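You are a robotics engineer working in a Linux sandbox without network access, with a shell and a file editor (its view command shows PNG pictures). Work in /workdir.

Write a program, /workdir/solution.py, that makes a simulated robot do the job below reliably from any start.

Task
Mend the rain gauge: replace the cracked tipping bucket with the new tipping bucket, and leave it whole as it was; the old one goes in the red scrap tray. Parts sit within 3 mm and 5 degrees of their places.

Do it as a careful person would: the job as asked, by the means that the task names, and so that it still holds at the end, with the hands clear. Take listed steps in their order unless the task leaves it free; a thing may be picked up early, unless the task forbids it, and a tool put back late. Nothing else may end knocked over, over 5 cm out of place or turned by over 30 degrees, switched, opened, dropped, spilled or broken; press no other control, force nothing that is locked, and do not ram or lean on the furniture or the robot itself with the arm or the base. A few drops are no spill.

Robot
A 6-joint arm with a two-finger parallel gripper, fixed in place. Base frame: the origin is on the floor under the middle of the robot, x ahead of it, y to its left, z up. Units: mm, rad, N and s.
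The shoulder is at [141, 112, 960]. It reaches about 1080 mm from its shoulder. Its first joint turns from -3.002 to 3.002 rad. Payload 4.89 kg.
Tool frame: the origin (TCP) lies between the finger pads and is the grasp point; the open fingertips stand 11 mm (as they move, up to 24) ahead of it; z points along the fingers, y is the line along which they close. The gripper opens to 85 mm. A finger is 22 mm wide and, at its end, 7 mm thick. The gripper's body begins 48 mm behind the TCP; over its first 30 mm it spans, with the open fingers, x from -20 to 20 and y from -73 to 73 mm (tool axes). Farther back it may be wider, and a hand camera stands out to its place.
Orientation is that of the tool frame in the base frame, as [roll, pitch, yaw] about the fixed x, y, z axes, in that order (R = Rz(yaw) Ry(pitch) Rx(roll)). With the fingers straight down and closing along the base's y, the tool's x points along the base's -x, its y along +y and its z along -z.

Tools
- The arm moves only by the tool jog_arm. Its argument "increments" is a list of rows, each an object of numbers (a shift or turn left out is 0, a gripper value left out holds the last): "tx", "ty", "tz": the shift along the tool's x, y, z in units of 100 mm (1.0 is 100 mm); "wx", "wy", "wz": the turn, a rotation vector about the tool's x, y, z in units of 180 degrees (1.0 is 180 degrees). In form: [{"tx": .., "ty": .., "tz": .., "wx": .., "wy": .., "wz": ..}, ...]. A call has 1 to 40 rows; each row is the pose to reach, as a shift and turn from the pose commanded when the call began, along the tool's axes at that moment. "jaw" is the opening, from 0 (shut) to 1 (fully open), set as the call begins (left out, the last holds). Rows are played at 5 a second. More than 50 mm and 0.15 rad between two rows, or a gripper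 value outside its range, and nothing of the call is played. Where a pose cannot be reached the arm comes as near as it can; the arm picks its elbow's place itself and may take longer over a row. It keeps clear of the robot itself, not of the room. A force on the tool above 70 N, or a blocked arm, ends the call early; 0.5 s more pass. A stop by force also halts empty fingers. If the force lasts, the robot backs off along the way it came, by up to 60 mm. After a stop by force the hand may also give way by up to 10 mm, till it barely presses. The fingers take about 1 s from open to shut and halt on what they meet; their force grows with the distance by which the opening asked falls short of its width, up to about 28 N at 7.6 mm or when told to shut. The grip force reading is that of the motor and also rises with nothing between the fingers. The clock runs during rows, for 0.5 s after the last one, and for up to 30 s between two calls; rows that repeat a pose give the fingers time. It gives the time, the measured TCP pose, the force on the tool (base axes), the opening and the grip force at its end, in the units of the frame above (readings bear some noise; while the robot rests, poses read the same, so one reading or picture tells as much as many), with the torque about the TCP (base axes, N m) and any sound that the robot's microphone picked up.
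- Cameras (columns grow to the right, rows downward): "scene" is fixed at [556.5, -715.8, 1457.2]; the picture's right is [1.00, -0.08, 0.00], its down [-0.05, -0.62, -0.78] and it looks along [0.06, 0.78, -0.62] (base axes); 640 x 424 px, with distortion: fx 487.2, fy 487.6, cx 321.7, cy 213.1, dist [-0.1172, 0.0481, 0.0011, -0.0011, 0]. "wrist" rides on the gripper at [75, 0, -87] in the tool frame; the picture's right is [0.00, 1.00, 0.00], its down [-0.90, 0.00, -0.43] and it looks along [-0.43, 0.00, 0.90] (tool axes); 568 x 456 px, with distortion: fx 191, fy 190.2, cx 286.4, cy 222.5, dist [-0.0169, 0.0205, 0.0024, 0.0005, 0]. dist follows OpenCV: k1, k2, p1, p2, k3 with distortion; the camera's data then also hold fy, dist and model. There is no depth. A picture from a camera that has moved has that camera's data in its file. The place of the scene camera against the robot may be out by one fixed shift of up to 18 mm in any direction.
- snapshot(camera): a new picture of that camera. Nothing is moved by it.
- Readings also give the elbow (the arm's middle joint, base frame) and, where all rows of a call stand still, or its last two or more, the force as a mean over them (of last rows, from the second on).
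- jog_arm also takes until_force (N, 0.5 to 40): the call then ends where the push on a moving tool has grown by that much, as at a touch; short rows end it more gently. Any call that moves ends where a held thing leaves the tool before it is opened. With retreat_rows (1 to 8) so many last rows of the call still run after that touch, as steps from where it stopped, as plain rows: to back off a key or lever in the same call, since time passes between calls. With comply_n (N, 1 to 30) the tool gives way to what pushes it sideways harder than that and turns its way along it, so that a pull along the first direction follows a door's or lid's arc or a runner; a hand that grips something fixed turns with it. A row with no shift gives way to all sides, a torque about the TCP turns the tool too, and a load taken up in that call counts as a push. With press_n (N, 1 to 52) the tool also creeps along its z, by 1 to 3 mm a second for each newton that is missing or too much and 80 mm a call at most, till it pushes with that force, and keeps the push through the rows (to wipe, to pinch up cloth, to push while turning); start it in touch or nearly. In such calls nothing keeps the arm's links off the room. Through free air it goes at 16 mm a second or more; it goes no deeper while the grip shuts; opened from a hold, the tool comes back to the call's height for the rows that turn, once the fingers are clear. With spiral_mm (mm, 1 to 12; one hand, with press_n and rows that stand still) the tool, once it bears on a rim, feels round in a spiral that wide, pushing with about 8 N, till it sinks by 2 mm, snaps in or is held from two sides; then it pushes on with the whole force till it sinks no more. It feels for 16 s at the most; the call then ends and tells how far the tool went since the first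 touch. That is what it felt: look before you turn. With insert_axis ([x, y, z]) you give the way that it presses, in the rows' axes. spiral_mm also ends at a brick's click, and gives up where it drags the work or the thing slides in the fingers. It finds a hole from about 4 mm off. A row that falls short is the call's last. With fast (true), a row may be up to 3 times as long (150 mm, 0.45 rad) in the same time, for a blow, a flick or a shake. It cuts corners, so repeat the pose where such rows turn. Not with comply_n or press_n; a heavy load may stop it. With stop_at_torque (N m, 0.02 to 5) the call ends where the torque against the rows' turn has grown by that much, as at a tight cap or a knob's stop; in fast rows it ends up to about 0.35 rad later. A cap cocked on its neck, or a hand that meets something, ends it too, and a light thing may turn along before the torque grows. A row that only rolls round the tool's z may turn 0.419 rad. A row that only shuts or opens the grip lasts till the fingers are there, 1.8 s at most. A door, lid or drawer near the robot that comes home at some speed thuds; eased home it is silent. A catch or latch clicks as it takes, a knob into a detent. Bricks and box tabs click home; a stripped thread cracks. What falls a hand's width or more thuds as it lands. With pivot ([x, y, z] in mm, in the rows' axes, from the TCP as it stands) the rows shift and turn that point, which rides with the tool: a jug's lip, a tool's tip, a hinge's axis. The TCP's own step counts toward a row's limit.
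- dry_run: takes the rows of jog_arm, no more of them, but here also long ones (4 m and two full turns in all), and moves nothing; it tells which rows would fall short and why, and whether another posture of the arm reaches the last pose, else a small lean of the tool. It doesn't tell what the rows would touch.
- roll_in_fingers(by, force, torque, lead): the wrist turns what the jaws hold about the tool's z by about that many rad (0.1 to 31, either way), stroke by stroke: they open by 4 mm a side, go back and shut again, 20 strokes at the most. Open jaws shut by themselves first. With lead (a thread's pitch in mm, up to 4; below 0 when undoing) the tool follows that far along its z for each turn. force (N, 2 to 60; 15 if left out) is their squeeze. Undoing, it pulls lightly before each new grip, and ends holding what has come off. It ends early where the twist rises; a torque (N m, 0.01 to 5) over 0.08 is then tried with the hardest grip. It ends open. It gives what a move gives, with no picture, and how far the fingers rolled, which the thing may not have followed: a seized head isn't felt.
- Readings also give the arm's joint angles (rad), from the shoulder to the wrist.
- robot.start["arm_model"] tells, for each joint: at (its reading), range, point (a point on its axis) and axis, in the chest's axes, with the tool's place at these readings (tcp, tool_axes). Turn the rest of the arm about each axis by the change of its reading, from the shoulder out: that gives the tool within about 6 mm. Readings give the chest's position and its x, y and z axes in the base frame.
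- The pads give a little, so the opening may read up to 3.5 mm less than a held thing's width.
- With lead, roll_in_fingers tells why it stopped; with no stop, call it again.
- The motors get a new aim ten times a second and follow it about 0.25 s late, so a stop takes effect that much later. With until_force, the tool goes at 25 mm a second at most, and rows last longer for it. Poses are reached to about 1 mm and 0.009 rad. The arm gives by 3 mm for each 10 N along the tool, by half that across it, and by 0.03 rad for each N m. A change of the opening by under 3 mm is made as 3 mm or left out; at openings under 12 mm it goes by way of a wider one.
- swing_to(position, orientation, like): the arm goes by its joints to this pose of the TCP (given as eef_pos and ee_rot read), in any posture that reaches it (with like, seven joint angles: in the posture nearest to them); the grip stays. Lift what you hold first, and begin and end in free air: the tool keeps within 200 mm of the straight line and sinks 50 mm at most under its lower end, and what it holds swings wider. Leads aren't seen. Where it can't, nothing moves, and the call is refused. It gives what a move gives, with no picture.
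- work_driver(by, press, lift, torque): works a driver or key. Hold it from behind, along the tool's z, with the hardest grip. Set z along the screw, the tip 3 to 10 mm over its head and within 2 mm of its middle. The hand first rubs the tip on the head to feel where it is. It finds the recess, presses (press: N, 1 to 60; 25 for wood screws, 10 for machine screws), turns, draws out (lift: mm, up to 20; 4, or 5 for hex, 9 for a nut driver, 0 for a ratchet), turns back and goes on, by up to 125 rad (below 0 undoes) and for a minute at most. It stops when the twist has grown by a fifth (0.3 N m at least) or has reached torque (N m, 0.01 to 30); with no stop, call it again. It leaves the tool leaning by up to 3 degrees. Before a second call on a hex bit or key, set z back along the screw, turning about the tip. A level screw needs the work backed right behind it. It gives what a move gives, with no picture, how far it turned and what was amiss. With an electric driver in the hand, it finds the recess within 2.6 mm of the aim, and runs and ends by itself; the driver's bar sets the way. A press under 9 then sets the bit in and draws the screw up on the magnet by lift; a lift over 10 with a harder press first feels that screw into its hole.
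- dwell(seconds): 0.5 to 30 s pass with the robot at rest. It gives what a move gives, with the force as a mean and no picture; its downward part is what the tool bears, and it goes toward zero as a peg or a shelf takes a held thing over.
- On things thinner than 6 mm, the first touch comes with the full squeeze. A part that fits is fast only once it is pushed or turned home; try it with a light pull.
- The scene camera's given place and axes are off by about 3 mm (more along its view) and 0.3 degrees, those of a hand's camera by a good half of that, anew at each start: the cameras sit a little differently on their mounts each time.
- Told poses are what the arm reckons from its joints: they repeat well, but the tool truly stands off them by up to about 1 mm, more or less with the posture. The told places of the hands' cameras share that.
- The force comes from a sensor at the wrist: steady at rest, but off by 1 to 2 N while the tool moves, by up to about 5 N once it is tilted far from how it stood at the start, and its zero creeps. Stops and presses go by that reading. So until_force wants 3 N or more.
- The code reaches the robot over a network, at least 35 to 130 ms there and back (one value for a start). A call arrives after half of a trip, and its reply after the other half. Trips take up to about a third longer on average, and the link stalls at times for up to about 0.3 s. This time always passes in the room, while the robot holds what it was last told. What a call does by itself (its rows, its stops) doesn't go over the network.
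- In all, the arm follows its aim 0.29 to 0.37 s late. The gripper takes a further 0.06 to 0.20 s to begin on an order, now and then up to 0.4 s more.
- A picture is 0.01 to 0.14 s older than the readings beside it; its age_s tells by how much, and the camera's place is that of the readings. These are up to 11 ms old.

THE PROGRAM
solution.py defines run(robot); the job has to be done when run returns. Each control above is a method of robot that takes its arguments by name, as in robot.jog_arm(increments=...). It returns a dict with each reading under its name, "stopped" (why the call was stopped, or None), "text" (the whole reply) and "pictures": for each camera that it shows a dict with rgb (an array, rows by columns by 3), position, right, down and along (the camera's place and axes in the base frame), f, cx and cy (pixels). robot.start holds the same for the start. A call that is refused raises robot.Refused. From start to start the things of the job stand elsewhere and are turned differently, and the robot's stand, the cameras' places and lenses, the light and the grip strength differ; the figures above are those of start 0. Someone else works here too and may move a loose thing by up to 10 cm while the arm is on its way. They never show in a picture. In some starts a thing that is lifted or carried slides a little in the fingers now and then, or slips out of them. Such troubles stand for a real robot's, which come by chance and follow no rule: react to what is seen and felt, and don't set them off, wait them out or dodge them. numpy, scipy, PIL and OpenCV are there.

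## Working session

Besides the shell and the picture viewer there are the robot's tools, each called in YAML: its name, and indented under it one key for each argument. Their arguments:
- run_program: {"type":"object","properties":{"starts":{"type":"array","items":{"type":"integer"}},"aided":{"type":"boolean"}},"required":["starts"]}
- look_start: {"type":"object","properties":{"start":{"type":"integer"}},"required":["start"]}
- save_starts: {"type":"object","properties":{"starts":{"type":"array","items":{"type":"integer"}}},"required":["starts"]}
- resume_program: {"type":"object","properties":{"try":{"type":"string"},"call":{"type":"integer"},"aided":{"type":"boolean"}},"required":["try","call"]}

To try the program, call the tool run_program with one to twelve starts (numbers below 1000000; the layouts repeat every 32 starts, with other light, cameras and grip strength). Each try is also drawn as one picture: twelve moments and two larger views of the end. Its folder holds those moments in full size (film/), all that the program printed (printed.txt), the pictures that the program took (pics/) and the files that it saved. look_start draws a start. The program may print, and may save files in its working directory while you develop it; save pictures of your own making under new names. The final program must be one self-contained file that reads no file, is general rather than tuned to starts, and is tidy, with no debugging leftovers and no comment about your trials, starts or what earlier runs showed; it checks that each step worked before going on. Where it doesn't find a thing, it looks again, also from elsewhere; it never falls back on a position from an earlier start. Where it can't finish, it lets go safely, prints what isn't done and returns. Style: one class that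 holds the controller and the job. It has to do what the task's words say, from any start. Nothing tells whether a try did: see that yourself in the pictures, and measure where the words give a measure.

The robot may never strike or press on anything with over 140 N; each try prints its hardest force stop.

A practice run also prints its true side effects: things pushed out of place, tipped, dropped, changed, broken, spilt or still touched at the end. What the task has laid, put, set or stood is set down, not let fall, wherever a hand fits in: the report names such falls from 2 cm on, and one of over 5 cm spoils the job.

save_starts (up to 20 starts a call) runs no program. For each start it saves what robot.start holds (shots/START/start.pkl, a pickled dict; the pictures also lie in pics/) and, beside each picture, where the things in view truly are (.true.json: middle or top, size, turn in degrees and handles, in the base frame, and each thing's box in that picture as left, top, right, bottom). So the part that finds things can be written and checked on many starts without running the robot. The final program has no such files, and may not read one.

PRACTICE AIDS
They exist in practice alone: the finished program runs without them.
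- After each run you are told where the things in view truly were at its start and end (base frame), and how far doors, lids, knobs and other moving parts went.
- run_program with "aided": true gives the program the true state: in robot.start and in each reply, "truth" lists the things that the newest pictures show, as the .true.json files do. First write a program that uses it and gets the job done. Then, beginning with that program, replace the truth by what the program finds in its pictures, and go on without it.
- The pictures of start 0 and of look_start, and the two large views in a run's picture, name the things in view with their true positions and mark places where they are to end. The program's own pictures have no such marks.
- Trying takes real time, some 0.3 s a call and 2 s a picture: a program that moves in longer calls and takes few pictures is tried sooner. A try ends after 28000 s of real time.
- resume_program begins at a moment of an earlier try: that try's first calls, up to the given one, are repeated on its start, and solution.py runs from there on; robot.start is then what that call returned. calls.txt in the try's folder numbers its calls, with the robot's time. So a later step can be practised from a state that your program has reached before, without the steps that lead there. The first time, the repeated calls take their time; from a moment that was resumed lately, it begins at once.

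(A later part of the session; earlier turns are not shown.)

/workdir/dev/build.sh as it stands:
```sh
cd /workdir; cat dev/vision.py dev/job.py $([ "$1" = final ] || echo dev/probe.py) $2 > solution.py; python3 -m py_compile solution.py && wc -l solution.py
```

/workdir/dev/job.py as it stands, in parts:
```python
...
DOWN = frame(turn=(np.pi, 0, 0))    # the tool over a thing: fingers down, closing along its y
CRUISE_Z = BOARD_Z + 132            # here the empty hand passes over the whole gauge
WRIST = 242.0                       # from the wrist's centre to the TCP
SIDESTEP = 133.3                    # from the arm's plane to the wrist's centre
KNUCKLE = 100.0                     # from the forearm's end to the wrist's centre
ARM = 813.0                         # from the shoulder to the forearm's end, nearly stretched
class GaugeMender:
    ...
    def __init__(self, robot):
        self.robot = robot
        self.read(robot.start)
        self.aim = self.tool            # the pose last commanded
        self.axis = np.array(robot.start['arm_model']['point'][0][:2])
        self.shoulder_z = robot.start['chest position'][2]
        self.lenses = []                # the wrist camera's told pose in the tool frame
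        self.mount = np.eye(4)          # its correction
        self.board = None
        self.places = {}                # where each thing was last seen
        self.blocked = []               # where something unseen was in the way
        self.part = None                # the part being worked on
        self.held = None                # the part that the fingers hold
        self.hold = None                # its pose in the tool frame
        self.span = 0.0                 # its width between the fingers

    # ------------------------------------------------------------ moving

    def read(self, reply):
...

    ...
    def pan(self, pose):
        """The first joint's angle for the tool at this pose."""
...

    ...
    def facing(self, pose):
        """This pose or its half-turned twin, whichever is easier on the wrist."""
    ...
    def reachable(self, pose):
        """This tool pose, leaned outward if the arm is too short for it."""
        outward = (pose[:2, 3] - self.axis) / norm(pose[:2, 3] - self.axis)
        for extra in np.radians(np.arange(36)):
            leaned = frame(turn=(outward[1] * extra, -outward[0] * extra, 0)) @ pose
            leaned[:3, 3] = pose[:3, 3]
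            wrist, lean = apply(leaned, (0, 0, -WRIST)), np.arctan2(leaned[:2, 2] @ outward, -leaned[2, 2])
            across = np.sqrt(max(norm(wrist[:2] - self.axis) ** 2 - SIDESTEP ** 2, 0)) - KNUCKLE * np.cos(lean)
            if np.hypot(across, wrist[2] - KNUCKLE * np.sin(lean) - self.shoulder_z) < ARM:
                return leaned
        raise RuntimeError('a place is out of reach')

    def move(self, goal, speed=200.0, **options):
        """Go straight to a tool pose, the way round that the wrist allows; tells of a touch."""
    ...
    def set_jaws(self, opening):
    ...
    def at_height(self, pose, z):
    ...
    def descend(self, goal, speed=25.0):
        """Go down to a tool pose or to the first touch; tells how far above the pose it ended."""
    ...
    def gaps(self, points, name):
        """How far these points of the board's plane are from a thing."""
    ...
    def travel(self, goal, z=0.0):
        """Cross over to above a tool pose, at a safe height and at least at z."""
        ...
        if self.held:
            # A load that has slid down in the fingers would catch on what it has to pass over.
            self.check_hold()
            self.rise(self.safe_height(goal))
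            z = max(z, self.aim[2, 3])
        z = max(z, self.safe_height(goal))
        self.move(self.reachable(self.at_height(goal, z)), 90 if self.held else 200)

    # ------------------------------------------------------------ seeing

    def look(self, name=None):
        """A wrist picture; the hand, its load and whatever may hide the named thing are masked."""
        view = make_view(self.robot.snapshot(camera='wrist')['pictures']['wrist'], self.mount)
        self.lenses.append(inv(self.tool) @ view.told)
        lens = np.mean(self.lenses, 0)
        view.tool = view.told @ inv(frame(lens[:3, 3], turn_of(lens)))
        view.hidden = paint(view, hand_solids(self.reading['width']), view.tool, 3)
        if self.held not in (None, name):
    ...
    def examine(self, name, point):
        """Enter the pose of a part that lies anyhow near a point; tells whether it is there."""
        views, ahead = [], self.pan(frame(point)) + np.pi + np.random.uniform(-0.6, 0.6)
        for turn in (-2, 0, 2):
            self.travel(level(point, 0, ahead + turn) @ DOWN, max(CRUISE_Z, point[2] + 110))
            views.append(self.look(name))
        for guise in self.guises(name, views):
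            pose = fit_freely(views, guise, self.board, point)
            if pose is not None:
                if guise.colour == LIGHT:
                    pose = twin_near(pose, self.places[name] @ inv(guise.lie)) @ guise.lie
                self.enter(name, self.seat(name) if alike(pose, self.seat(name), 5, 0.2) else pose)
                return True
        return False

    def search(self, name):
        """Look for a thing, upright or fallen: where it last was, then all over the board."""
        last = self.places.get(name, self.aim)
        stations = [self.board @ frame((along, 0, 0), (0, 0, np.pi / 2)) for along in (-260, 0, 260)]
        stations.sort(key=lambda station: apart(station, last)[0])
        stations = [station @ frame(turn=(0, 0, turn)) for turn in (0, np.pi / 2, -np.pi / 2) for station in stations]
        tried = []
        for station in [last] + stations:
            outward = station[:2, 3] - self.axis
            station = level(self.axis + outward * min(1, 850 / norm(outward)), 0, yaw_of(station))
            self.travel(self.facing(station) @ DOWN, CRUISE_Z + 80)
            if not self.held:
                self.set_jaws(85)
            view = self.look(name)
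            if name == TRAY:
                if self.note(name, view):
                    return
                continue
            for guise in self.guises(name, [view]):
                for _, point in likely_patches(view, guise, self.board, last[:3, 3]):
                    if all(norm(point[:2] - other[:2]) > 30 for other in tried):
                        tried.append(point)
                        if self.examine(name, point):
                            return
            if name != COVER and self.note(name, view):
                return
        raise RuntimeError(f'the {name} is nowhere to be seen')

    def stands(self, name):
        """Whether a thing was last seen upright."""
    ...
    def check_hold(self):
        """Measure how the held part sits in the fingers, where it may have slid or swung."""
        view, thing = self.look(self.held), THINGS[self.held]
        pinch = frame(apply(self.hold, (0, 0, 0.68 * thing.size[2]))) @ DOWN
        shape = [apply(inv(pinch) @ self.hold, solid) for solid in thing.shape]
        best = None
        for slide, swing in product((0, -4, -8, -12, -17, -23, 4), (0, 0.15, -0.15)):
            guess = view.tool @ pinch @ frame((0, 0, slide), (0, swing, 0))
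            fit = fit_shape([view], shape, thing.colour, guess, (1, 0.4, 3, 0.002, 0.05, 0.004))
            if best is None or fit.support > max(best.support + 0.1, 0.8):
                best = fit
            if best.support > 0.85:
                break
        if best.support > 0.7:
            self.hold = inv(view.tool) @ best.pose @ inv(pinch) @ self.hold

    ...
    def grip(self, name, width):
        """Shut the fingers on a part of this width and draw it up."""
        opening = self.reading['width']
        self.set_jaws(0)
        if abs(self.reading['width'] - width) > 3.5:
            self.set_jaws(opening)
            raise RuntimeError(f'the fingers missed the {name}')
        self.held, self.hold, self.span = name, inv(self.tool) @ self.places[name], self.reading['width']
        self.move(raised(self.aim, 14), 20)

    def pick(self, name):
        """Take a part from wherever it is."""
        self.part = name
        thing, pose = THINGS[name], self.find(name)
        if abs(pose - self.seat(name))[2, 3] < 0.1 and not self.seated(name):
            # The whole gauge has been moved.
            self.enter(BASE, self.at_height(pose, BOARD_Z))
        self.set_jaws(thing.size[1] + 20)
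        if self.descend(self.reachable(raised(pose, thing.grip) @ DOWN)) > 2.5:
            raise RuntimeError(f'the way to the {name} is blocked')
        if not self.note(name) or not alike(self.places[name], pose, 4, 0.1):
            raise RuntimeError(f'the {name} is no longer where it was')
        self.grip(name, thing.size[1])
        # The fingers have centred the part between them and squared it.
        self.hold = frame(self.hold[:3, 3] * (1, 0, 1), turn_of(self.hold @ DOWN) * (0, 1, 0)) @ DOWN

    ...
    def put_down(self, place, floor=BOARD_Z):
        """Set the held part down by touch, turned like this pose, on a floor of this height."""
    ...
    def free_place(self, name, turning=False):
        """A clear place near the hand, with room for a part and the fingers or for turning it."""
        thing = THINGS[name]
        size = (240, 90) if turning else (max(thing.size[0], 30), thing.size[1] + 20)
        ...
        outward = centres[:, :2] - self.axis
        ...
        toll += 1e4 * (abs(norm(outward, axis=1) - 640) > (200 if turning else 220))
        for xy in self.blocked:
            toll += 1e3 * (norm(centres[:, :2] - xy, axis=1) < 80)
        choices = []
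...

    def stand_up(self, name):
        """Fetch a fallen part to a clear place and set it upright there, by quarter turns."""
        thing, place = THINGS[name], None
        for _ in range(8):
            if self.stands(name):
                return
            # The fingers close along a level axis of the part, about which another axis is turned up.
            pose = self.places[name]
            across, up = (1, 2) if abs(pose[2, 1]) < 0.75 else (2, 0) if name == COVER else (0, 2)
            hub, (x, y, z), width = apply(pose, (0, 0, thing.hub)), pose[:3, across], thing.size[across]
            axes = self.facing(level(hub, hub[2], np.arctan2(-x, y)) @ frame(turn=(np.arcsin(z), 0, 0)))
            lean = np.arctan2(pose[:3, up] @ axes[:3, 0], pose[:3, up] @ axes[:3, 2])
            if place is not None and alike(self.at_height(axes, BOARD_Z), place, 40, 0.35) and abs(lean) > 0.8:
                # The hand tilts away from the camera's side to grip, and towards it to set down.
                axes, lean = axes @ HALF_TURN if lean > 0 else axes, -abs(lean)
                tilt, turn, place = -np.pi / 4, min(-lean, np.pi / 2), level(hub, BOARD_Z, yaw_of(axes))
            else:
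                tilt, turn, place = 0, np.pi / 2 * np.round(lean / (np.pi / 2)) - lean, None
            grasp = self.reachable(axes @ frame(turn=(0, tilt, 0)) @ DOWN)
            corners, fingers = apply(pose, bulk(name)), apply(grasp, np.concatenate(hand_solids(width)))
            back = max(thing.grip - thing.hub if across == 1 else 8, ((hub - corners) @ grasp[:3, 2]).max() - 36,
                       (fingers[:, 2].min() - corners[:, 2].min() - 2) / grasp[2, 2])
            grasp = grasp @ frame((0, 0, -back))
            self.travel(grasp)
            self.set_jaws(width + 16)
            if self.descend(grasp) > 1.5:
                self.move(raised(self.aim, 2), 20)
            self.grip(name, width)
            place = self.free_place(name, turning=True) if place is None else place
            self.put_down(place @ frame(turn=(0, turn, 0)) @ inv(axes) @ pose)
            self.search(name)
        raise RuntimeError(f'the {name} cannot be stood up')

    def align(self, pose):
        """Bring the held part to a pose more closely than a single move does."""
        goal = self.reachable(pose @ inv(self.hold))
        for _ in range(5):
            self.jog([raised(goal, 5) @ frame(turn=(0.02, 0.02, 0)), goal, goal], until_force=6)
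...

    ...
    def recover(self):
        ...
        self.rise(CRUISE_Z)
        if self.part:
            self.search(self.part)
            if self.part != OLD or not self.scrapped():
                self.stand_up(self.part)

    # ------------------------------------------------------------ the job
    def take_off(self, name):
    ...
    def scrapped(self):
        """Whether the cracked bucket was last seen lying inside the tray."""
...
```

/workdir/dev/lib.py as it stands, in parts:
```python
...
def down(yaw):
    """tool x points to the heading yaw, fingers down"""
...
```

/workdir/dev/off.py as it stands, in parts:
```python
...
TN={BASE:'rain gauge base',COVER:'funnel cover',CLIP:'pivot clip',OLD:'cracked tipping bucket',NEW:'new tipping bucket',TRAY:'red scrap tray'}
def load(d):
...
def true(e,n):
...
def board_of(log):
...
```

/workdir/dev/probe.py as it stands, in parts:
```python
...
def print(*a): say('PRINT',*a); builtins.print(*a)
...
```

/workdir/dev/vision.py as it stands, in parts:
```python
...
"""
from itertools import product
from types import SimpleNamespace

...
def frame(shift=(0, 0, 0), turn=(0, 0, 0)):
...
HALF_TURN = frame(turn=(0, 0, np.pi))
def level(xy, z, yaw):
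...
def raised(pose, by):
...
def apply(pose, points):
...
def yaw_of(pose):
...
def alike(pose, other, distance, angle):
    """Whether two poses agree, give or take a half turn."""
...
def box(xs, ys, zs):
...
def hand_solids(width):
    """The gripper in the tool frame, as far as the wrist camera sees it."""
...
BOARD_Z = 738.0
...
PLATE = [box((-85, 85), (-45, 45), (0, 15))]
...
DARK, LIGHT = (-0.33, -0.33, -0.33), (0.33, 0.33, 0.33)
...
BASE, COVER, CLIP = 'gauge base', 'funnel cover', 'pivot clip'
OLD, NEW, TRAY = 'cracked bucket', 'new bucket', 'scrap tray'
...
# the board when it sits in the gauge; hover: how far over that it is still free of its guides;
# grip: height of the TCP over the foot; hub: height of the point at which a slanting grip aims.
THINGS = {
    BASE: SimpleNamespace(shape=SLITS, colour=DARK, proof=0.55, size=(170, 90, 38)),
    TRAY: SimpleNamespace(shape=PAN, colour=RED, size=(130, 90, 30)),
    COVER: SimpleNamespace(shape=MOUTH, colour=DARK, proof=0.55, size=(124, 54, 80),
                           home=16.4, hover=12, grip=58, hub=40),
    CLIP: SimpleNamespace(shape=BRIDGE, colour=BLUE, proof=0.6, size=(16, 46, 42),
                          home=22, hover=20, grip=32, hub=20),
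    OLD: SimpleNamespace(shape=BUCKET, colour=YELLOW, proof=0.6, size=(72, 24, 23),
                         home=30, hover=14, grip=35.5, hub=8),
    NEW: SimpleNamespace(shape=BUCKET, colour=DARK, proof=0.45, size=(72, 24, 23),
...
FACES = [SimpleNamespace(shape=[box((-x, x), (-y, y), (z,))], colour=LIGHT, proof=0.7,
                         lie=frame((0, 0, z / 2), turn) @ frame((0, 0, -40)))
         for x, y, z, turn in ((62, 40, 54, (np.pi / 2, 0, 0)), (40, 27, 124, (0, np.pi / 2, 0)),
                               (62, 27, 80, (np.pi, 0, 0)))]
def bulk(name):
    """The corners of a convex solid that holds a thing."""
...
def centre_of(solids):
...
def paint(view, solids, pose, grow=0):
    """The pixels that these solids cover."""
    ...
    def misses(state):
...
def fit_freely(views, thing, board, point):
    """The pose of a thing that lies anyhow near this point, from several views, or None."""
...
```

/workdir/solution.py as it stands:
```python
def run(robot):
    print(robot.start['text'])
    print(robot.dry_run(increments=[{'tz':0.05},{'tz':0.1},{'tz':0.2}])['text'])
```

```bash
cd /workdir && python3 - <<'E'
import re
j=open('dev/job.py').read(); v=open('dev/vision.py').read()
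def rep(s,a,b):
    assert s.count(a)==1,(s.count(a),a); return s.replace(a,b)

# exact reach
j=rep(j,"""            wrist, lean = apply(leaned, (0, 0, -WRIST)), np.arctan2(leaned[:2, 2] @ outward, -leaned[2, 2])
            across = np.sqrt(max(norm(wrist[:2] - self.axis) ** 2 - SIDESTEP ** 2, 0)) - KNUCKLE * np.cos(lean)
            if np.hypot(across, wrist[2] - KNUCKLE * np.sin(lean) - self.shoulder_z) < ARM:
                return leaned
""","""            wrist = leaned @ frame((0, 0, -WRIST))
            wrist = inv(level(self.axis, self.shoulder_z, self.pan(wrist))) @ wrist
            lean = np.arctan2(wrist[0, 2], -wrist[2, 2])
            if np.hypot(wrist[0, 3] - KNUCKLE * np.cos(lean), wrist[2, 3] - KNUCKLE * np.sin(lean)) < ARM:
                return leaned
""")

# looking stations stay in reach
j=rep(j,"""    # ------------------------------------------------------------ seeing
""","""    def overlook(self, xy, yaw, z):
        \"\"\"Bring the hand over a place to look at it, or as near as the arm's length allows.\"\"\"
        outward = xy - self.axis
        self.travel(level(self.axis + outward * min(1, 900 / norm(outward)), 0, yaw) @ DOWN, z)

    # ------------------------------------------------------------ seeing
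""")
j=rep(j,"""            self.travel(level(point, 0, ahead + turn) @ DOWN, max(CRUISE_Z, point[2] + 110))
""","""            self.overlook(point[:2], ahead + turn, max(CRUISE_Z, point[2] + 110))
""")
j=rep(j,"""            outward = station[:2, 3] - self.axis
            station = level(self.axis + outward * min(1, 850 / norm(outward)), 0, yaw_of(station))
            self.travel(self.facing(station) @ DOWN, CRUISE_Z + 80)
""","""            self.overlook(station[:2, 3], yaw_of(self.facing(station)), CRUISE_Z + 80)
""")

# only an upright cover shows its mouth
j=rep(j,"""        view, thing = self.look(self.held), THINGS[self.held]
        pinch =""","""        if self.hold[2, 2] > -0.9:
            return
        view, thing = self.look(self.held), THINGS[self.held]
        pinch =""")

# lanes
j=rep(j,"""        for xy in self.blocked:
""","""        # The buckets are to be carried over bare board.
        for other in (NEW, TRAY):
            lane = np.linspace(self.places[BASE][:2, 3], self.places[other][:2, 3], 20)
            toll += 100 * (norm(centres[:, None, :2] - lane, axis=2).min(1) < 50 + size[0] / 2)
        for xy in self.blocked:
""")

a=j.index("    def stand_up(self, name):"); b=j.index("    def align(self, pose):")
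j=j[:a]+'''    def stand_up(self, name):
        """Fetch a fallen part to a clear place and set it upright there, by quarter turns."""
        place = None
        for _ in range(8):
            if self.stands(name) and self.misses < 2:
                return
            # The fingers close along a level axis of the part, about which another axis is turned up.
            pose = max(self.places[name], self.places[name] @ HALF_TURN, key=lambda twin: twin[2, 0])
            pinches = [pinch for pinch in THINGS[name].pinches if abs(pose[2, pinch[0]]) < 0.75]
            across, width, hub, back = pinches[self.misses % len(pinches)]
            hub, (x, y, z), up = apply(pose, hub), pose[:3, across], pose[:3, 0 if across == 2 else 2]
            axes = self.facing(level(hub, hub[2], np.arctan2(-x, y)) @ frame(turn=(np.arcsin(z), 0, 0)))
            lean = np.arctan2(up @ axes[:3, 0], up @ axes[:3, 2])
            if place is not None and alike(self.at_height(axes, BOARD_Z), place, 50, 0.35) and abs(lean) > 0.8:
                # The hand tilts away from the camera's side to grip, and towards it to set down.
                axes, lean = axes @ HALF_TURN if lean > 0 else axes, -abs(lean)
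                tilt, turn, place = -np.pi / 4, min(-lean, np.pi / 2), level(hub, BOARD_Z, yaw_of(axes))
            else:
                tilt, turn, place = 0, (np.pi / 2 * np.round(lean / (np.pi / 2)) - lean) * (abs(lean) < 2.3), None
            grasp = self.reachable(axes @ frame(turn=(0, tilt, 0)) @ DOWN)
            corners, fingers = apply(pose, bulk(name)), apply(grasp, np.concatenate(hand_solids(width)))
            back = max(back, ((hub - corners) @ grasp[:3, 2]).max() - 22,
                       (fingers[:, 2].min() - corners[:, 2].min() - 2) / grasp[2, 2])
            grasp = grasp @ frame((0, 0, -back))
            self.misses += 1
            self.travel(grasp)
            self.set_jaws(width + 16)
            if self.descend(grasp) > 1.5:
                self.move(raised(self.aim, 2), 20)
            self.grip(name, width)
            place = self.free_place(name, turning=True) if place is None else place
            self.put_down(place @ frame(turn=(0, turn, 0)) @ inv(axes) @ self.places[name])
            if name != COVER:
                self.search(name)
        raise RuntimeError(f'the {name} cannot be stood up')

'''+j[b:]
j=rep(j,"""        self.held, self.hold, self.span = name, inv(self.tool) @ self.places[name], self.reading['width']
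""","""        self.held, self.hold, self.span = name, inv(self.tool) @ self.places[name], self.reading['width']
        self.misses = 0
""")
j=rep(j,"""        self.set_jaws(thing.size[1] + 20)
        if self.descend""","""        self.misses += 1
        self.set_jaws(thing.size[1] + 20)
        if self.descend""")
j=rep(j,"""        self.span = 0.0                 # its width between the fingers
""","""        self.span = 0.0                 # its width between the fingers
        self.misses = 0                 # grips that have failed in a row
""")
j=rep(j,"""        if self.part:
            self.search(self.part)
            if self.part != OLD or not self.scrapped():
                self.stand_up(self.part)
""","""        name = self.part
        if name:
            self.search(name)
            if name == OLD and self.scrapped():
                return
            if name != COVER and self.gaps(apply(self.places[name], centre_of(THINGS[name].shape))[:2], COVER) < 80:
                # The parked cover leaves the hand no room.
                self.take_off(COVER)
            self.part = name
            self.stand_up(name)
""")

v=rep(v,"""# grip: height of the TCP over the foot; hub: height of the point at which a slanting grip aims.
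""","""# grip: height of the TCP over the foot; hub: height of the point about which it rocks in its seat;
# pinches: ways to take it when it has fallen, each as the axis along which the fingers close, the
# width there, the point at which they aim, and how far the TCP stays behind that point.
BUCKET_PINCHES = [(1, 24, (20, 0, 6), 21), (0, 72, (0, 0, 8), 8), (1, 24, (-20, 0, 6), 21)]
""")
v=rep(v,"""home=16.4, hover=12, grip=58, hub=40),""","""home=16.4, hover=12, grip=58, hub=40,
                           pinches=[(1, 54, (0, 0, 40), 18), (2, 80, (0, 0, 40), 8)]),""")
v=rep(v,"""home=22, hover=20, grip=32, hub=20),""","""home=22, hover=20, grip=32, hub=20,
                          pinches=[(1, 46, (0, 0, 20), 12), (0, 16, (0, 0, 20), 8), (2, 6.4, (0, 0, 38.4), 8)]),""")
v=v.replace("home=30, hover=14, grip=35.5, hub=8),","home=30, hover=14, grip=35.5, hub=8, pinches=BUCKET_PINCHES),")
open('dev/job.py','w').write(j); open('dev/vision.py','w').write(v)
E
cat > dev/exam.py <<'E'
from off import *
import re
def cal(d):
    m=re.search(r'MOUNT \[(.*?)\] \[(.*?)\]',open(d+'/trace.txt').read()); return frame(np.array(m[1].split(),float),np.array(m[2].split(),float)/1e3)
def desc(P): return f"{P[:3,3]} yaw {np.degrees(yaw_of(P)):.1f} tilt {np.degrees(np.arccos(np.clip(P[2,2],-1,1))):.1f}"
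def cases(d):
    log=load(d); M=cal(d); board=board_of(log); L=open(d+'/trace.txt').read().split('\n')
    for k,l in enumerate(L):
        m=re.match(r'\s*examine (\w+ \w+) \[(.*)\]',l)
        if not m: continue
        name=m[1]; pt=np.array(m[2].split(),float); idx=[]
        for l2 in L[k:]:
            if ' pic ' in l2: idx.append(int(l2.split()[-1]))
            if len(idx)==3: break
        if len(idx)<3: continue
        T=[log[i]['T'].get(TN[name]) for i in idx]; T=[t for t in T if t]
        if T: yield name,pt,idx,[view(log[i],M) for i in idx],T[0],board,[true(e,BASE) for e in log if TN[BASE] in e['T']][0]
E
cat > /tmp/c.py <<'E'
from exam import *
from multiprocessing import Pool
import vision
BOX=SimpleNamespace(shape=[box((-62,62),(-27,27),(0,80))],colour=LIGHT,proof=0.6,lie=np.eye(4))
def work(d):
    out=[]; seen=[]
    for name,pt,idx,vs,T,board,B in cases(d):
        if name!=COVER or norm(pt[:2]-T['centre'][:2])>50: continue
        key=(tuple(np.round(np.array(T['centre'])/5)),T['tilt'])
        if seen.count(key)>1: continue
        seen.append(key)
        out.append(f"{d[5:]} {idx} TRUE {T['centre']} {T['yaw']} {T['tilt']} pt {pt}")
        for k,look in enumerate([THINGS[name]]+FACES+[BOX]):
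            if k==1:
                for v in vs: v.hidden|=paint(v,PLATE,B,2)
            t=time.time(); f=fit_freely(vs,look,board,pt)
            if f is not None:
                P=f@getattr(look,'lie',np.eye(4)); out.append(f"    {k} c={apply(P,(0,0,40))} up {P[2,:3]} {time.time()-t:.1f}s")
    return '\n'.join(out)
with Pool(6) as p:
    for o in p.map(work,['runs/019_start45','runs/019_start48','runs/019_start49','runs/020_start45','runs/020_start48','runs/020_start49']): print(o)
E
nproc; OMP_NUM_THREADS=1 PYTHONPATH=$PYTHONPATH:dev python3 /tmp/c.py
```

```text
2

019_start48 [9, 10, 11] TRUE [333.0, 854.0, 778.0] -115.0 180 pt [333.38 855.28 818.  ]
    3 c=[332.66 854.62 778.  ] up [ 0. -0. -1.] 6.2s
    4 c=[332.62 854.63 778.  ] up [0. 0. 1.] 13.3s

020_start45 [7, 8, 9] TRUE [724.0, -529.0, 765.0] 170.0 90 pt [ 710.93 -528.14  797.  ]
    1 c=[ 723.41 -528.89  765.  ] up [ 0.  1. -0.] 7.9s
    4 c=[ 723.55 -529.53  765.  ] up [-0.  1. -0.] 14.0s
020_start45 [33, 34, 35] TRUE [396.0, -394.0, 800.0] 142.0 90 pt [ 429.48 -409.65  797.  ]
    2 c=[ 396.18 -393.75  800.  ] up [-1.  0.  0.] 2.7s
020_start45 [40, 41, 42] TRUE [396.0, -394.0, 800.0] 142.0 90 pt [ 428.67 -409.87  797.  ]
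    2 c=[ 395.83 -394.01  800.  ] up [-1.  0.  0.] 4.8s
    4 c=[ 396.14 -393.14  800.  ] up [-1.  0.  0.] 8.8s
020_start48 [7, 8, 9] TRUE [383.0, 811.0, 770.0] -124.0 97 pt [374.75 805.93 797.  ]
    1 c=[381.47 812.3  765.  ] up [ 0.  1. -0.] 9.2s
    4 c=[383.18 811.92 769.6 ] up [ 0.01  0.99 -0.11] 17.8s
020_start48 [11, 12, 13] TRUE [376.0, 817.0, 765.0] -122.0 90 pt [369.23 807.15 797.  ]
    1 c=[375.83 817.27 765.  ] up [0. 1. 0.] 4.9s
    3 c=[362.44 825.33 751.16] up [-0.01 -0.06 -1.  ] 5.6s
    4 c=[375.49 817.43 765.  ] up [-0.  1.  0.] 11.0s
020_start48 [17, 18, 19] TRUE [318.0, 704.0, 765.0] -47.0 90 pt [325.46 697.62 797.  ]
    1 c=[318.56 704.14 765.  ] up [-0.  1.  0.] 4.5s
    4 c=[317.88 704.34 765.  ] up [-0.  1.  0.] 7.5s
020_start48 [23, 24, 25] TRUE [317.0, 705.0, 800.0] -160.0 90 pt [318.63 708.15 797.  ]
    2 c=[317.62 704.93 800.  ] up [-1. -0.  0.] 2.9s
    4 c=[317.86 705.08 800.  ] up [-1.  0. -0.] 7.6s
020_start48 [27, 28, 29] TRUE [317.0, 704.0, 800.0] -160.0 90 pt [279.53 678.08 823.  ]
    2 c=[317.22 704.64 800.  ] up [-1.  0. -0.] 2.6s
    3 c=[331.81 719.2  820.64] up [ 0.02  0.02 -1.  ] 3.3s
020_start49 [57, 58, 59] TRUE [437.0, 689.0, 769.0] -70.0 96 pt [440.55 679.87 797.  ]
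    1 c=[437.57 688.93 768.17] up [0.01 1.   0.1 ] 7.7s
    4 c=[437.54 689.61 768.38] up [-0.    0.99 -0.11] 13.1s
020_start49 [63, 64, 65] TRUE [484.0, 715.0, 765.0] -55.0 90 pt [490.78 706.62 797.  ]
    1 c=[484.3  714.26 765.  ] up [-0.  1. -0.] 3.2s
    3 c=[496.1  722.94 751.  ] up [ 0.    0.03 -1.  ] 3.6s
    4 c=[484.16 714.56 765.  ] up [0. 1. 0.] 9.2s
020_start49 [69, 70, 71] TRUE [485.0, 718.0, 800.0] 6.0 90 pt [501.28 731.56 797.  ]
    2 c=[484.43 720.39 798.38] up [-1.   -0.05 -0.  ] 3.4s
020_start49 [90, 91, 92] TRUE [485.0, 718.0, 800.0] 6.0 90 pt [497.96 738.91 797.  ]
020_start49 [135, 136, 137] TRUE [485.0, 717.0, 800.0] 6.0 90 pt [516.63 734.64 797.  ]
    4 c=[485.74 717.15 800.  ] up [-1. -0.  0.] 5.6s
020_start49 [141, 142, 143] TRUE [485.0, 717.0, 800.0] 6.0 90 pt [481.24 709.06 867.  ]
    2 c=[485.   716.71 800.  ] up [-1. -0. -0.] 2.5s
    4 c=[485.6  717.31 800.  ] up [-1.  0. -0.] 4.6s
```

```bash
cd /workdir && python3 - <<'E'
j=open('dev/job.py').read()
def rep(s,a,b,n=1):
    assert s.count(a)==n,(s.count(a),a); return s.replace(a,b)
j=rep(j,"        self.misses = 0                 # grips that have failed in a row\n","        self.misses = Counter()         # for each part, the grips that have failed in a row\n")
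j=rep(j,"self.misses < 2","self.misses[name] < 2")
j=rep(j,"pinches[self.misses % len","pinches[self.misses[name] % len")
j=rep(j,"self.misses += 1","self.misses[name] += 1",2)
j=rep(j,"        self.misses = 0\n","        self.misses[name] = 0\n")
j=rep(j,"""            else:
                tilt, turn, place = 0, (np.pi / 2 * np.round(lean / (np.pi / 2)) - lean) * (abs(lean) < 2.3), None
""","""            else:
                # It is laid flat at the clear place, unless it rests on its back.
                flat = np.pi / 2 * np.round(lean / (np.pi / 2)) if abs(lean) < 2.3 else lean
                tilt, turn, place = 0, flat - lean, None
""")
open('dev/job.py','w').write(j)
v=open('dev/vision.py').read()
v=rep(v,"from itertools import product\n","from collections import Counter\nfrom itertools import product\n")
open('dev/vision.py','w').write(v)
E
cat /tmp/cfg.py; sh dev/build.sh dev "dev/drop.py /tmp/cfg.py"
```

```text
SALT=0; CASES=[2,2,5,5,3,4,4,1,6]; NEAR=0.6; TILT={CLIP:0.4,OLD:0.2,NEW:0.2,COVER:0.0}
1226 solution.py
```

run_program:
  starts: [45,46,47,48,49,51,56,57,58,59,60,61]
  aided: true

```text
start 45: the program ran to its end; ended at 1618 s after 573 calls; force stops 0; side effects: none; picture: runs/022_start45/film.png
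truly, at the start (base frame, mm): rain gauge base middle [739.0, -413.0, 757.0], turned 170.0 degrees; new tipping bucket middle [499.0, -355.0, 749.0], turned 85.0 degrees; funnel cover middle [739.0, -413.0, 794.0], turned 170.0 degrees; scrap top [560.0, -511.0, 742.0], turned -3.0 degrees; red scrap tray middle [560.0, -511.0, 753.0], turned -3.0 degrees; blue plug middle [250.0, -524.0, 736.0], turned -90.0 degrees; red plug middle [222.0, -563.0, 736.0], turned -90.0 degrees; yellow plug middle [250.0, -602.0, 736.0], turned -90.0 degrees; green plug middle [220.0, -641.0, 735.0], turned -90.0 degrees; grey kit board middle [725.0, -448.0, 734.0], turned 180.0 degrees
truly, at the end (base frame, mm): rain gauge base middle [739.0, -413.0, 757.0], turned 170.0 degrees; new tipping bucket middle [499.0, -355.0, 749.0], turned 85.0 degrees; pivot clip middle [739.0, -413.0, 781.0], turned 170.0 degrees; cracked tipping bucket middle [739.0, -413.0, 779.0], turned 170.0 degrees; grey kit board middle [725.0, -448.0, 734.0], turned -180.0 degrees; red scrap tray middle [560.0, -511.0, 753.0], turned -3.0 degrees; shield roof middle [1198.0, -545.0, 738.0], turned 180.0 degrees; leaflet middle [668.0, -759.0, 863.0], turned 175.0 degrees
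truly, parts that move: logger switch slides from 0 (shut) to 22 (open) mm: 0 at the start, 0 to 0 on the way, 0 at the end
DROP 1 funnel cover [ -3.  54. 142.]
Trouble: test drop.
Trouble: the funnel cover slipped out of the fingers.
Trouble: the fingers missed the funnel cover.
Trouble: the funnel cover slipped out of the fingers.
Trouble: the funnel cover is nowhere to be seen.
Trouble: the funnel cover is nowhere to be seen.
Trouble: the funnel cover is nowhere to be seen.
Not done: take off the funnel cover; take off the pivot clip; put the cracked bucket in the tray; put in the new bucket and the pivot clip; put back the funnel cover.

start 46: the program ran to its end; ended at 425 s after 218 calls; force stops 0; side effects: none; picture: runs/022_start46/film.png
truly, at the start (base frame, mm): rain gauge base middle [491.0, 747.0, 757.0], turned -76.0 degrees; new tipping bucket middle [320.0, 646.0, 749.0], turned -89.0 degrees; funnel cover middle [491.0, 747.0, 794.0], turned -76.0 degrees; scrap top [488.0, 515.0, 742.0], turned -90.0 degrees
truly, at the end (base frame, mm): rain gauge base middle [488.0, 746.0, 757.0], turned -76.0 degrees; funnel cover middle [488.0, 746.0, 794.0], turned -76.0 degrees; cracked tipping bucket middle [488.0, 516.0, 753.0], turned -90.0 degrees; scrap top [488.0, 515.0, 742.0], turned -90.0 degrees; grey kit board middle [398.0, 775.0, 734.0], turned -90.0 degrees; leaflet middle [716.0, 739.0, 863.0], turned -87.0 degrees; red scrap tray middle [488.0, 515.0, 753.0], turned -90.0 degrees
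DROP 4 new bucket [ 2. -9. 93.]
Trouble: test drop.
The rain gauge is mended.

start 47: the program ran to its end; ended at 421 s after 222 calls; force stops 0; side effects: none; picture: runs/022_start47/film.png
truly, at the start (base frame, mm): rain gauge base middle [755.0, -567.0, 757.0], turned -134.0 degrees; new tipping bucket middle [599.0, -463.0, 749.0], turned -74.0 degrees; funnel cover middle [755.0, -567.0, 794.0], turned -134.0 degrees; scrap top [504.0, -586.0, 742.0], turned 180.0 degrees
truly, at the end (base frame, mm): rain gauge base middle [756.0, -567.0, 757.0], turned -134.0 degrees; funnel cover middle [756.0, -567.0, 794.0], turned -134.0 degrees; cracked tipping bucket middle [505.0, -586.0, 753.0], turned 0.0 degrees; scrap top [504.0, -586.0, 742.0], turned 180.0 degrees; grey kit board middle [764.0, -496.0, 734.0], turned 180.0 degrees; leaflet middle [682.0, -804.0, 863.0], turned 178.0 degrees; red scrap tray middle [504.0, -586.0, 753.0], turned 180.0 degrees
Trouble: the funnel cover slipped out of the fingers.
DROP 2 funnel cover [-91. 322.  93.]
Trouble: test drop.
The rain gauge is mended.

start 48: the program ran to its end; ended at 642 s after 312 calls; force stops 0; side effects: none; picture: runs/022_start48/film.png
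truly, at the start (base frame, mm): rain gauge base middle [457.0, 783.0, 757.0], turned -122.0 degrees; new tipping bucket middle [317.0, 565.0, 749.0], turned 98.0 degrees; funnel cover middle [457.0, 783.0, 794.0], turned -122.0 degrees; scrap top [488.0, 565.0, 742.0], turned -90.0 degrees
truly, at the end (base frame, mm): rain gauge base middle [457.0, 783.0, 757.0], turned -122.0 degrees; funnel cover middle [457.0, 783.0, 794.0], turned -122.0 degrees; cracked tipping bucket middle [488.0, 566.0, 753.0], turned -90.0 degrees; scrap top [488.0, 565.0, 742.0], turned -90.0 degrees; grey kit board middle [398.0, 825.0, 734.0], turned -90.0 degrees; leaflet middle [720.0, 843.0, 863.0], turned -90.0 degrees; red scrap tray middle [488.0, 565.0, 753.0], turned -90.0 degrees
DROP 2 pivot clip [  9.  -5. 133.]
Trouble: test drop.
Trouble: the new bucket is no longer where it was.
The rain gauge is mended.

start 49: the program ran to its end; ended at 1419 s after 587 calls; force stops 0; side effects: none; picture: runs/022_start49/film.png
truly, at the start (base frame, mm): rain gauge base middle [319.0, 737.0, 757.0], turned -64.0 degrees; new tipping bucket middle [476.0, 696.0, 749.0], turned 84.0 degrees; funnel cover middle [319.0, 737.0, 794.0], turned -64.0 degrees; scrap top [321.0, 536.0, 742.0], turned 141.0 degrees; blue plug middle [474.0, 250.0, 736.0], turned 0.0 degrees; red plug middle [513.0, 222.0, 736.0], turned 0.0 degrees; yellow plug middle [552.0, 250.0, 736.0], turned 0.0 degrees; green plug middle [591.0, 220.0, 735.0], turned 0.0 degrees; logger switch middle [677.0, -10.0, 815.0], slid to 0.0 (shut 0.0, open 22.0)
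truly, at the end (base frame, mm): rain gauge base middle [319.0, 737.0, 757.0], turned -64.0 degrees; new tipping bucket middle [318.0, 739.0, 779.0], turned 116.0 degrees; pivot clip middle [319.0, 737.0, 781.0], turned -64.0 degrees; funnel cover middle [469.0, 744.0, 778.0], turned -64.0 degrees; cracked tipping bucket middle [321.0, 538.0, 753.0], turned -42.0 degrees; scrap top [321.0, 536.0, 742.0], turned 141.0 degrees; grey kit board middle [395.0, 715.0, 734.0], turned -91.0 degrees; leaflet middle [710.0, 658.0, 863.0], turned -94.0 degrees; red scrap tray middle [321.0, 536.0, 753.0], turned 141.0 degrees
truly, parts that move: logger switch slides from 0 (shut) to 22 (open) mm: 0 at the start, 0 to 0 on the way, 0 at the end
DROP 6 funnel cover [ 89.  24. 142.]
Trouble: test drop.
Trouble: the funnel cover slipped out of the fingers.
Trouble: the funnel cover does not go into its seat.
Trouble: a place is out of reach.
Trouble: the funnel cover is no longer where it was.
Trouble: the funnel cover is nowhere to be seen.
Trouble: the funnel cover is no longer where it was.
Not done: put back the funnel cover.

start 51: the program ran to its end; ended at 395 s after 214 calls; force stops 0; side effects: none; picture: runs/022_start51/film.png
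truly, at the start (base frame, mm): rain gauge base middle [470.0, 799.0, 757.0], turned -131.0 degrees; new tipping bucket middle [468.0, 628.0, 749.0], turned 150.0 degrees; funnel cover middle [470.0, 799.0, 794.0], turned -131.0 degrees; scrap top [424.0, 460.0, 742.0], turned -107.0 degrees
truly, at the end (base frame, mm): rain gauge base middle [470.0, 799.0, 757.0], turned -131.0 degrees; funnel cover middle [470.0, 799.0, 794.0], turned -131.0 degrees; cracked tipping bucket middle [425.0, 461.0, 753.0], turned -108.0 degrees; scrap top [424.0, 460.0, 742.0], turned -107.0 degrees; grey kit board middle [398.0, 725.0, 734.0], turned -90.0 degrees; leaflet middle [714.0, 702.0, 863.0], turned -90.0 degrees; red scrap tray middle [424.0, 460.0, 753.0], turned -107.0 degrees; thumb nut middle [568.0, 1170.0, 737.0], turned -90.0 degrees; shield roof middle [495.0, 1198.0, 738.0], turned -90.0 degrees
DROP 2 pivot clip [  75. -120.  105.]
Trouble: test drop.
Trouble: the new bucket slipped out of the fingers.
The rain gauge is mended.

start 56: the program ran to its end; ended at 479 s after 244 calls; force stops 0; side effects: none; picture: runs/022_start56/film.png
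truly, at the start (base frame, mm): rain gauge base middle [727.0, -492.0, 757.0], turned 128.0 degrees; new tipping bucket middle [459.0, -370.0, 749.0], turned -118.0 degrees; funnel cover middle [727.0, -492.0, 794.0], turned 128.0 degrees; scrap top [446.0, -510.0, 742.0], turned 47.0 degrees
truly, at the end (base frame, mm): rain gauge base middle [727.0, -492.0, 757.0], turned 128.0 degrees; funnel cover middle [727.0, -492.0, 794.0], turned 128.0 degrees; cracked tipping bucket middle [447.0, -510.0, 753.0], turned 48.0 degrees; scrap top [446.0, -510.0, 742.0], turned 47.0 degrees; grey kit board middle [675.0, -498.0, 734.0], turned 180.0 degrees; red scrap tray middle [446.0, -510.0, 753.0], turned 47.0 degrees; leaflet middle [684.0, -815.0, 863.0], turned -177.0 degrees
Trouble: the new bucket is no longer where it was.
DROP 4 new bucket [ 6.  2. 94.]
Trouble: test drop.
Trouble: stopped in row 2: the held thing left the tool; the commanded pose is now the measured one.
The rain gauge is mended.

start 57: the program ran to its end; ended at 1012 s after 404 calls; force stops 0; side effects: rg bucket is still touched; picture: runs/022_start57/film.png
truly, at the start (base frame, mm): rain gauge base middle [455.0, 704.0, 757.0], turned -90.0 degrees; new tipping bucket middle [256.0, 434.0, 749.0], turned -168.0 degrees; funnel cover middle [455.0, 704.0, 794.0], turned -90.0 degrees; scrap top [482.0, 405.0, 742.0], turned -90.0 degrees
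truly, at the end (base frame, mm): rain gauge base middle [455.0, 703.0, 757.0], turned -90.0 degrees; new tipping bucket middle [383.0, 406.0, 941.0], turned 3.0 degrees; pivot clip middle [344.0, 544.0, 759.0], turned -105.0 degrees; funnel cover middle [296.0, 708.0, 778.0], turned -90.0 degrees; cracked tipping bucket middle [483.0, 407.0, 753.0], turned -90.0 degrees; scrap top [482.0, 405.0, 742.0], turned -90.0 degrees; red scrap tray middle [482.0, 405.0, 753.0], turned -90.0 degrees; blue plug middle [474.0, 200.0, 736.0], turned 0.0 degrees; yellow plug middle [552.0, 200.0, 736.0], turned 0.0 degrees; grey kit board middle [391.0, 665.0, 734.0], turned -90.0 degrees; red plug middle [513.0, 172.0, 736.0], turned 0.0 degrees; green plug middle [591.0, 170.0, 735.0], turned 0.0 degrees
Trouble: the new bucket is no longer where it was.
DROP 4 new bucket [ 20. -10.  98.]
Trouble: test drop.
Trouble: the fingers missed the new bucket.
Trouble: the fingers missed the new bucket.
Trouble: the new bucket is nowhere to be seen.
Trouble: the new bucket is nowhere to be seen.
Trouble: the new bucket is nowhere to be seen.
Not done: put in the new bucket and the pivot clip; put back the funnel cover.

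start 58: the program ran to its end; ended at 461 s after 230 calls; force stops 0; side effects: none; picture: runs/022_start58/film.png
truly, at the start (base frame, mm): rain gauge base middle [358.0, 767.0, 757.0], turned -51.0 degrees; new tipping bucket middle [351.0, 539.0, 749.0], turned -132.0 degrees; funnel cover middle [358.0, 767.0, 794.0], turned -51.0 degrees; scrap top [489.0, 510.0, 742.0], turned -90.0 degrees; red scrap tray middle [489.0, 510.0, 753.0], turned -90.0 degrees; blue plug middle [474.0, 300.0, 736.0], turned 0.0 degrees; red plug middle [513.0, 272.0, 736.0], turned 0.0 degrees; yellow plug middle [552.0, 300.0, 736.0], turned 0.0 degrees
truly, at the end (base frame, mm): rain gauge base middle [358.0, 767.0, 757.0], turned -51.0 degrees; funnel cover middle [358.0, 767.0, 794.0], turned -51.0 degrees; cracked tipping bucket middle [490.0, 512.0, 753.0], turned -90.0 degrees; grey kit board middle [398.0, 770.0, 734.0], turned -90.0 degrees; red scrap tray middle [489.0, 510.0, 753.0], turned -90.0 degrees; leaflet middle [720.0, 824.0, 863.0], turned -94.0 degrees
DROP 2 pivot clip [  7. -24. 106.]
Trouble: test drop.
The rain gauge is mended.

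start 59: the program ran to its end; ended at 658 s after 301 calls; force stops 0; side effects: none; picture: runs/022_start59/film.png
truly, at the start (base frame, mm): rain gauge base middle [406.0, 824.0, 757.0], turned -111.0 degrees; new tipping bucket middle [491.0, 676.0, 749.0], turned 28.0 degrees; funnel cover middle [406.0, 824.0, 794.0], turned -111.0 degrees; scrap top [450.0, 539.0, 742.0], turned 117.0 degrees; red scrap tray middle [450.0, 539.0, 753.0], turned 117.0 degrees; blue plug middle [474.0, 250.0, 736.0], turned 0.0 degrees; yellow plug middle [552.0, 250.0, 736.0], turned 0.0 degrees; red plug middle [513.0, 222.0, 736.0], turned 0.0 degrees; green plug middle [591.0, 220.0, 735.0], turned 0.0 degrees; leaflet middle [719.0, 675.0, 863.0], turned -97.0 degrees; grey kit board middle [398.0, 725.0, 734.0], turned -90.0 degrees
truly, at the end (base frame, mm): rain gauge base middle [406.0, 824.0, 757.0], turned -111.0 degrees; funnel cover middle [406.0, 824.0, 794.0], turned -111.0 degrees; cracked tipping bucket middle [449.0, 539.0, 753.0], turned -60.0 degrees; scrap top [450.0, 539.0, 742.0], turned 117.0 degrees; grey kit board middle [398.0, 725.0, 734.0], turned -90.0 degrees; red scrap tray middle [450.0, 539.0, 753.0], turned 117.0 degrees; leaflet middle [719.0, 675.0, 863.0], turned -97.0 degrees; thumb nut middle [568.0, 1170.0, 737.0], turned -90.0 degrees; shield roof middle [495.0, 1198.0, 738.0], turned -90.0 degrees
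DROP 5 pivot clip [ 15. -45. 105.]
Trouble: test drop.
Trouble: the fingers missed the pivot clip.
The rain gauge is mended.

start 60: the program ran to its end; ended at 549 s after 257 calls; force stops 0; side effects: none; picture: runs/022_start60/film.png
truly, at the start (base frame, mm): rain gauge base middle [397.0, 839.0, 757.0], turned -70.0 degrees; new tipping bucket middle [294.0, 678.0, 749.0], turned 134.0 degrees; funnel cover middle [397.0, 839.0, 794.0], turned -70.0 degrees; scrap top [487.0, 628.0, 742.0], turned -20.0 degrees
truly, at the end (base frame, mm): rain gauge base middle [397.0, 839.0, 757.0], turned -70.0 degrees; funnel cover middle [397.0, 839.0, 794.0], turned -70.0 degrees; cracked tipping bucket middle [488.0, 628.0, 753.0], turned 162.0 degrees; scrap top [487.0, 628.0, 742.0], turned -20.0 degrees; grey kit board middle [397.0, 750.0, 734.0], turned -90.0 degrees; red scrap tray middle [487.0, 628.0, 753.0], turned -20.0 degrees; leaflet middle [705.0, 748.0, 863.0], turned -87.0 degrees
truly, parts that move: logger switch slides from 0 (shut) to 22 (open) mm: 0 at the start, 0 to 0 on the way, 0 at the end
DROP 3 cracked bucket [74.  3. 94.]
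Trouble: test drop.
The rain gauge is mended.

start 61: the program ran to its end; ended at 544 s after 256 calls; force stops 0; side effects: none; picture: runs/022_start61/film.png
truly, at the start (base frame, mm): rain gauge base middle [742.0, -581.0, 757.0], turned -177.0 degrees; new tipping bucket middle [679.0, -455.0, 749.0], turned -26.0 degrees; funnel cover middle [742.0, -581.0, 794.0], turned -177.0 degrees; scrap top [565.0, -638.0, 742.0], turned 180.0 degrees; blue plug middle [350.0, -624.0, 736.0], turned -90.0 degrees; red plug middle [322.0, -663.0, 736.0], turned -90.0 degrees; logger switch middle [90.0, -827.0, 815.0], slid to 0.0 (shut 0.0, open 22.0); yellow plug middle [350.0, -702.0, 736.0], turned -90.0 degrees; green plug middle [320.0, -741.0, 735.0], turned -90.0 degrees
truly, at the end (base frame, mm): rain gauge base middle [742.0, -581.0, 757.0], turned -177.0 degrees; funnel cover middle [742.0, -581.0, 794.0], turned -177.0 degrees; cracked tipping bucket middle [566.0, -638.0, 753.0], turned -180.0 degrees; scrap top [565.0, -638.0, 742.0], turned -180.0 degrees; grey kit board middle [825.0, -548.0, 734.0], turned -180.0 degrees; red scrap tray middle [565.0, -638.0, 753.0], turned -180.0 degrees; leaflet middle [736.0, -856.0, 863.0], turned 180.0 degrees; blue plug middle [350.0, -624.0, 736.0], turned -90.0 degrees
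truly, parts that move: logger switch slides from 0 (shut) to 22 (open) mm: 0 at the start, 0 to 0 on the way, 0 at the end
DROP 2 pivot clip [ -0.  -2. 106.]
Trouble: test drop.
The rain gauge is mended.
```

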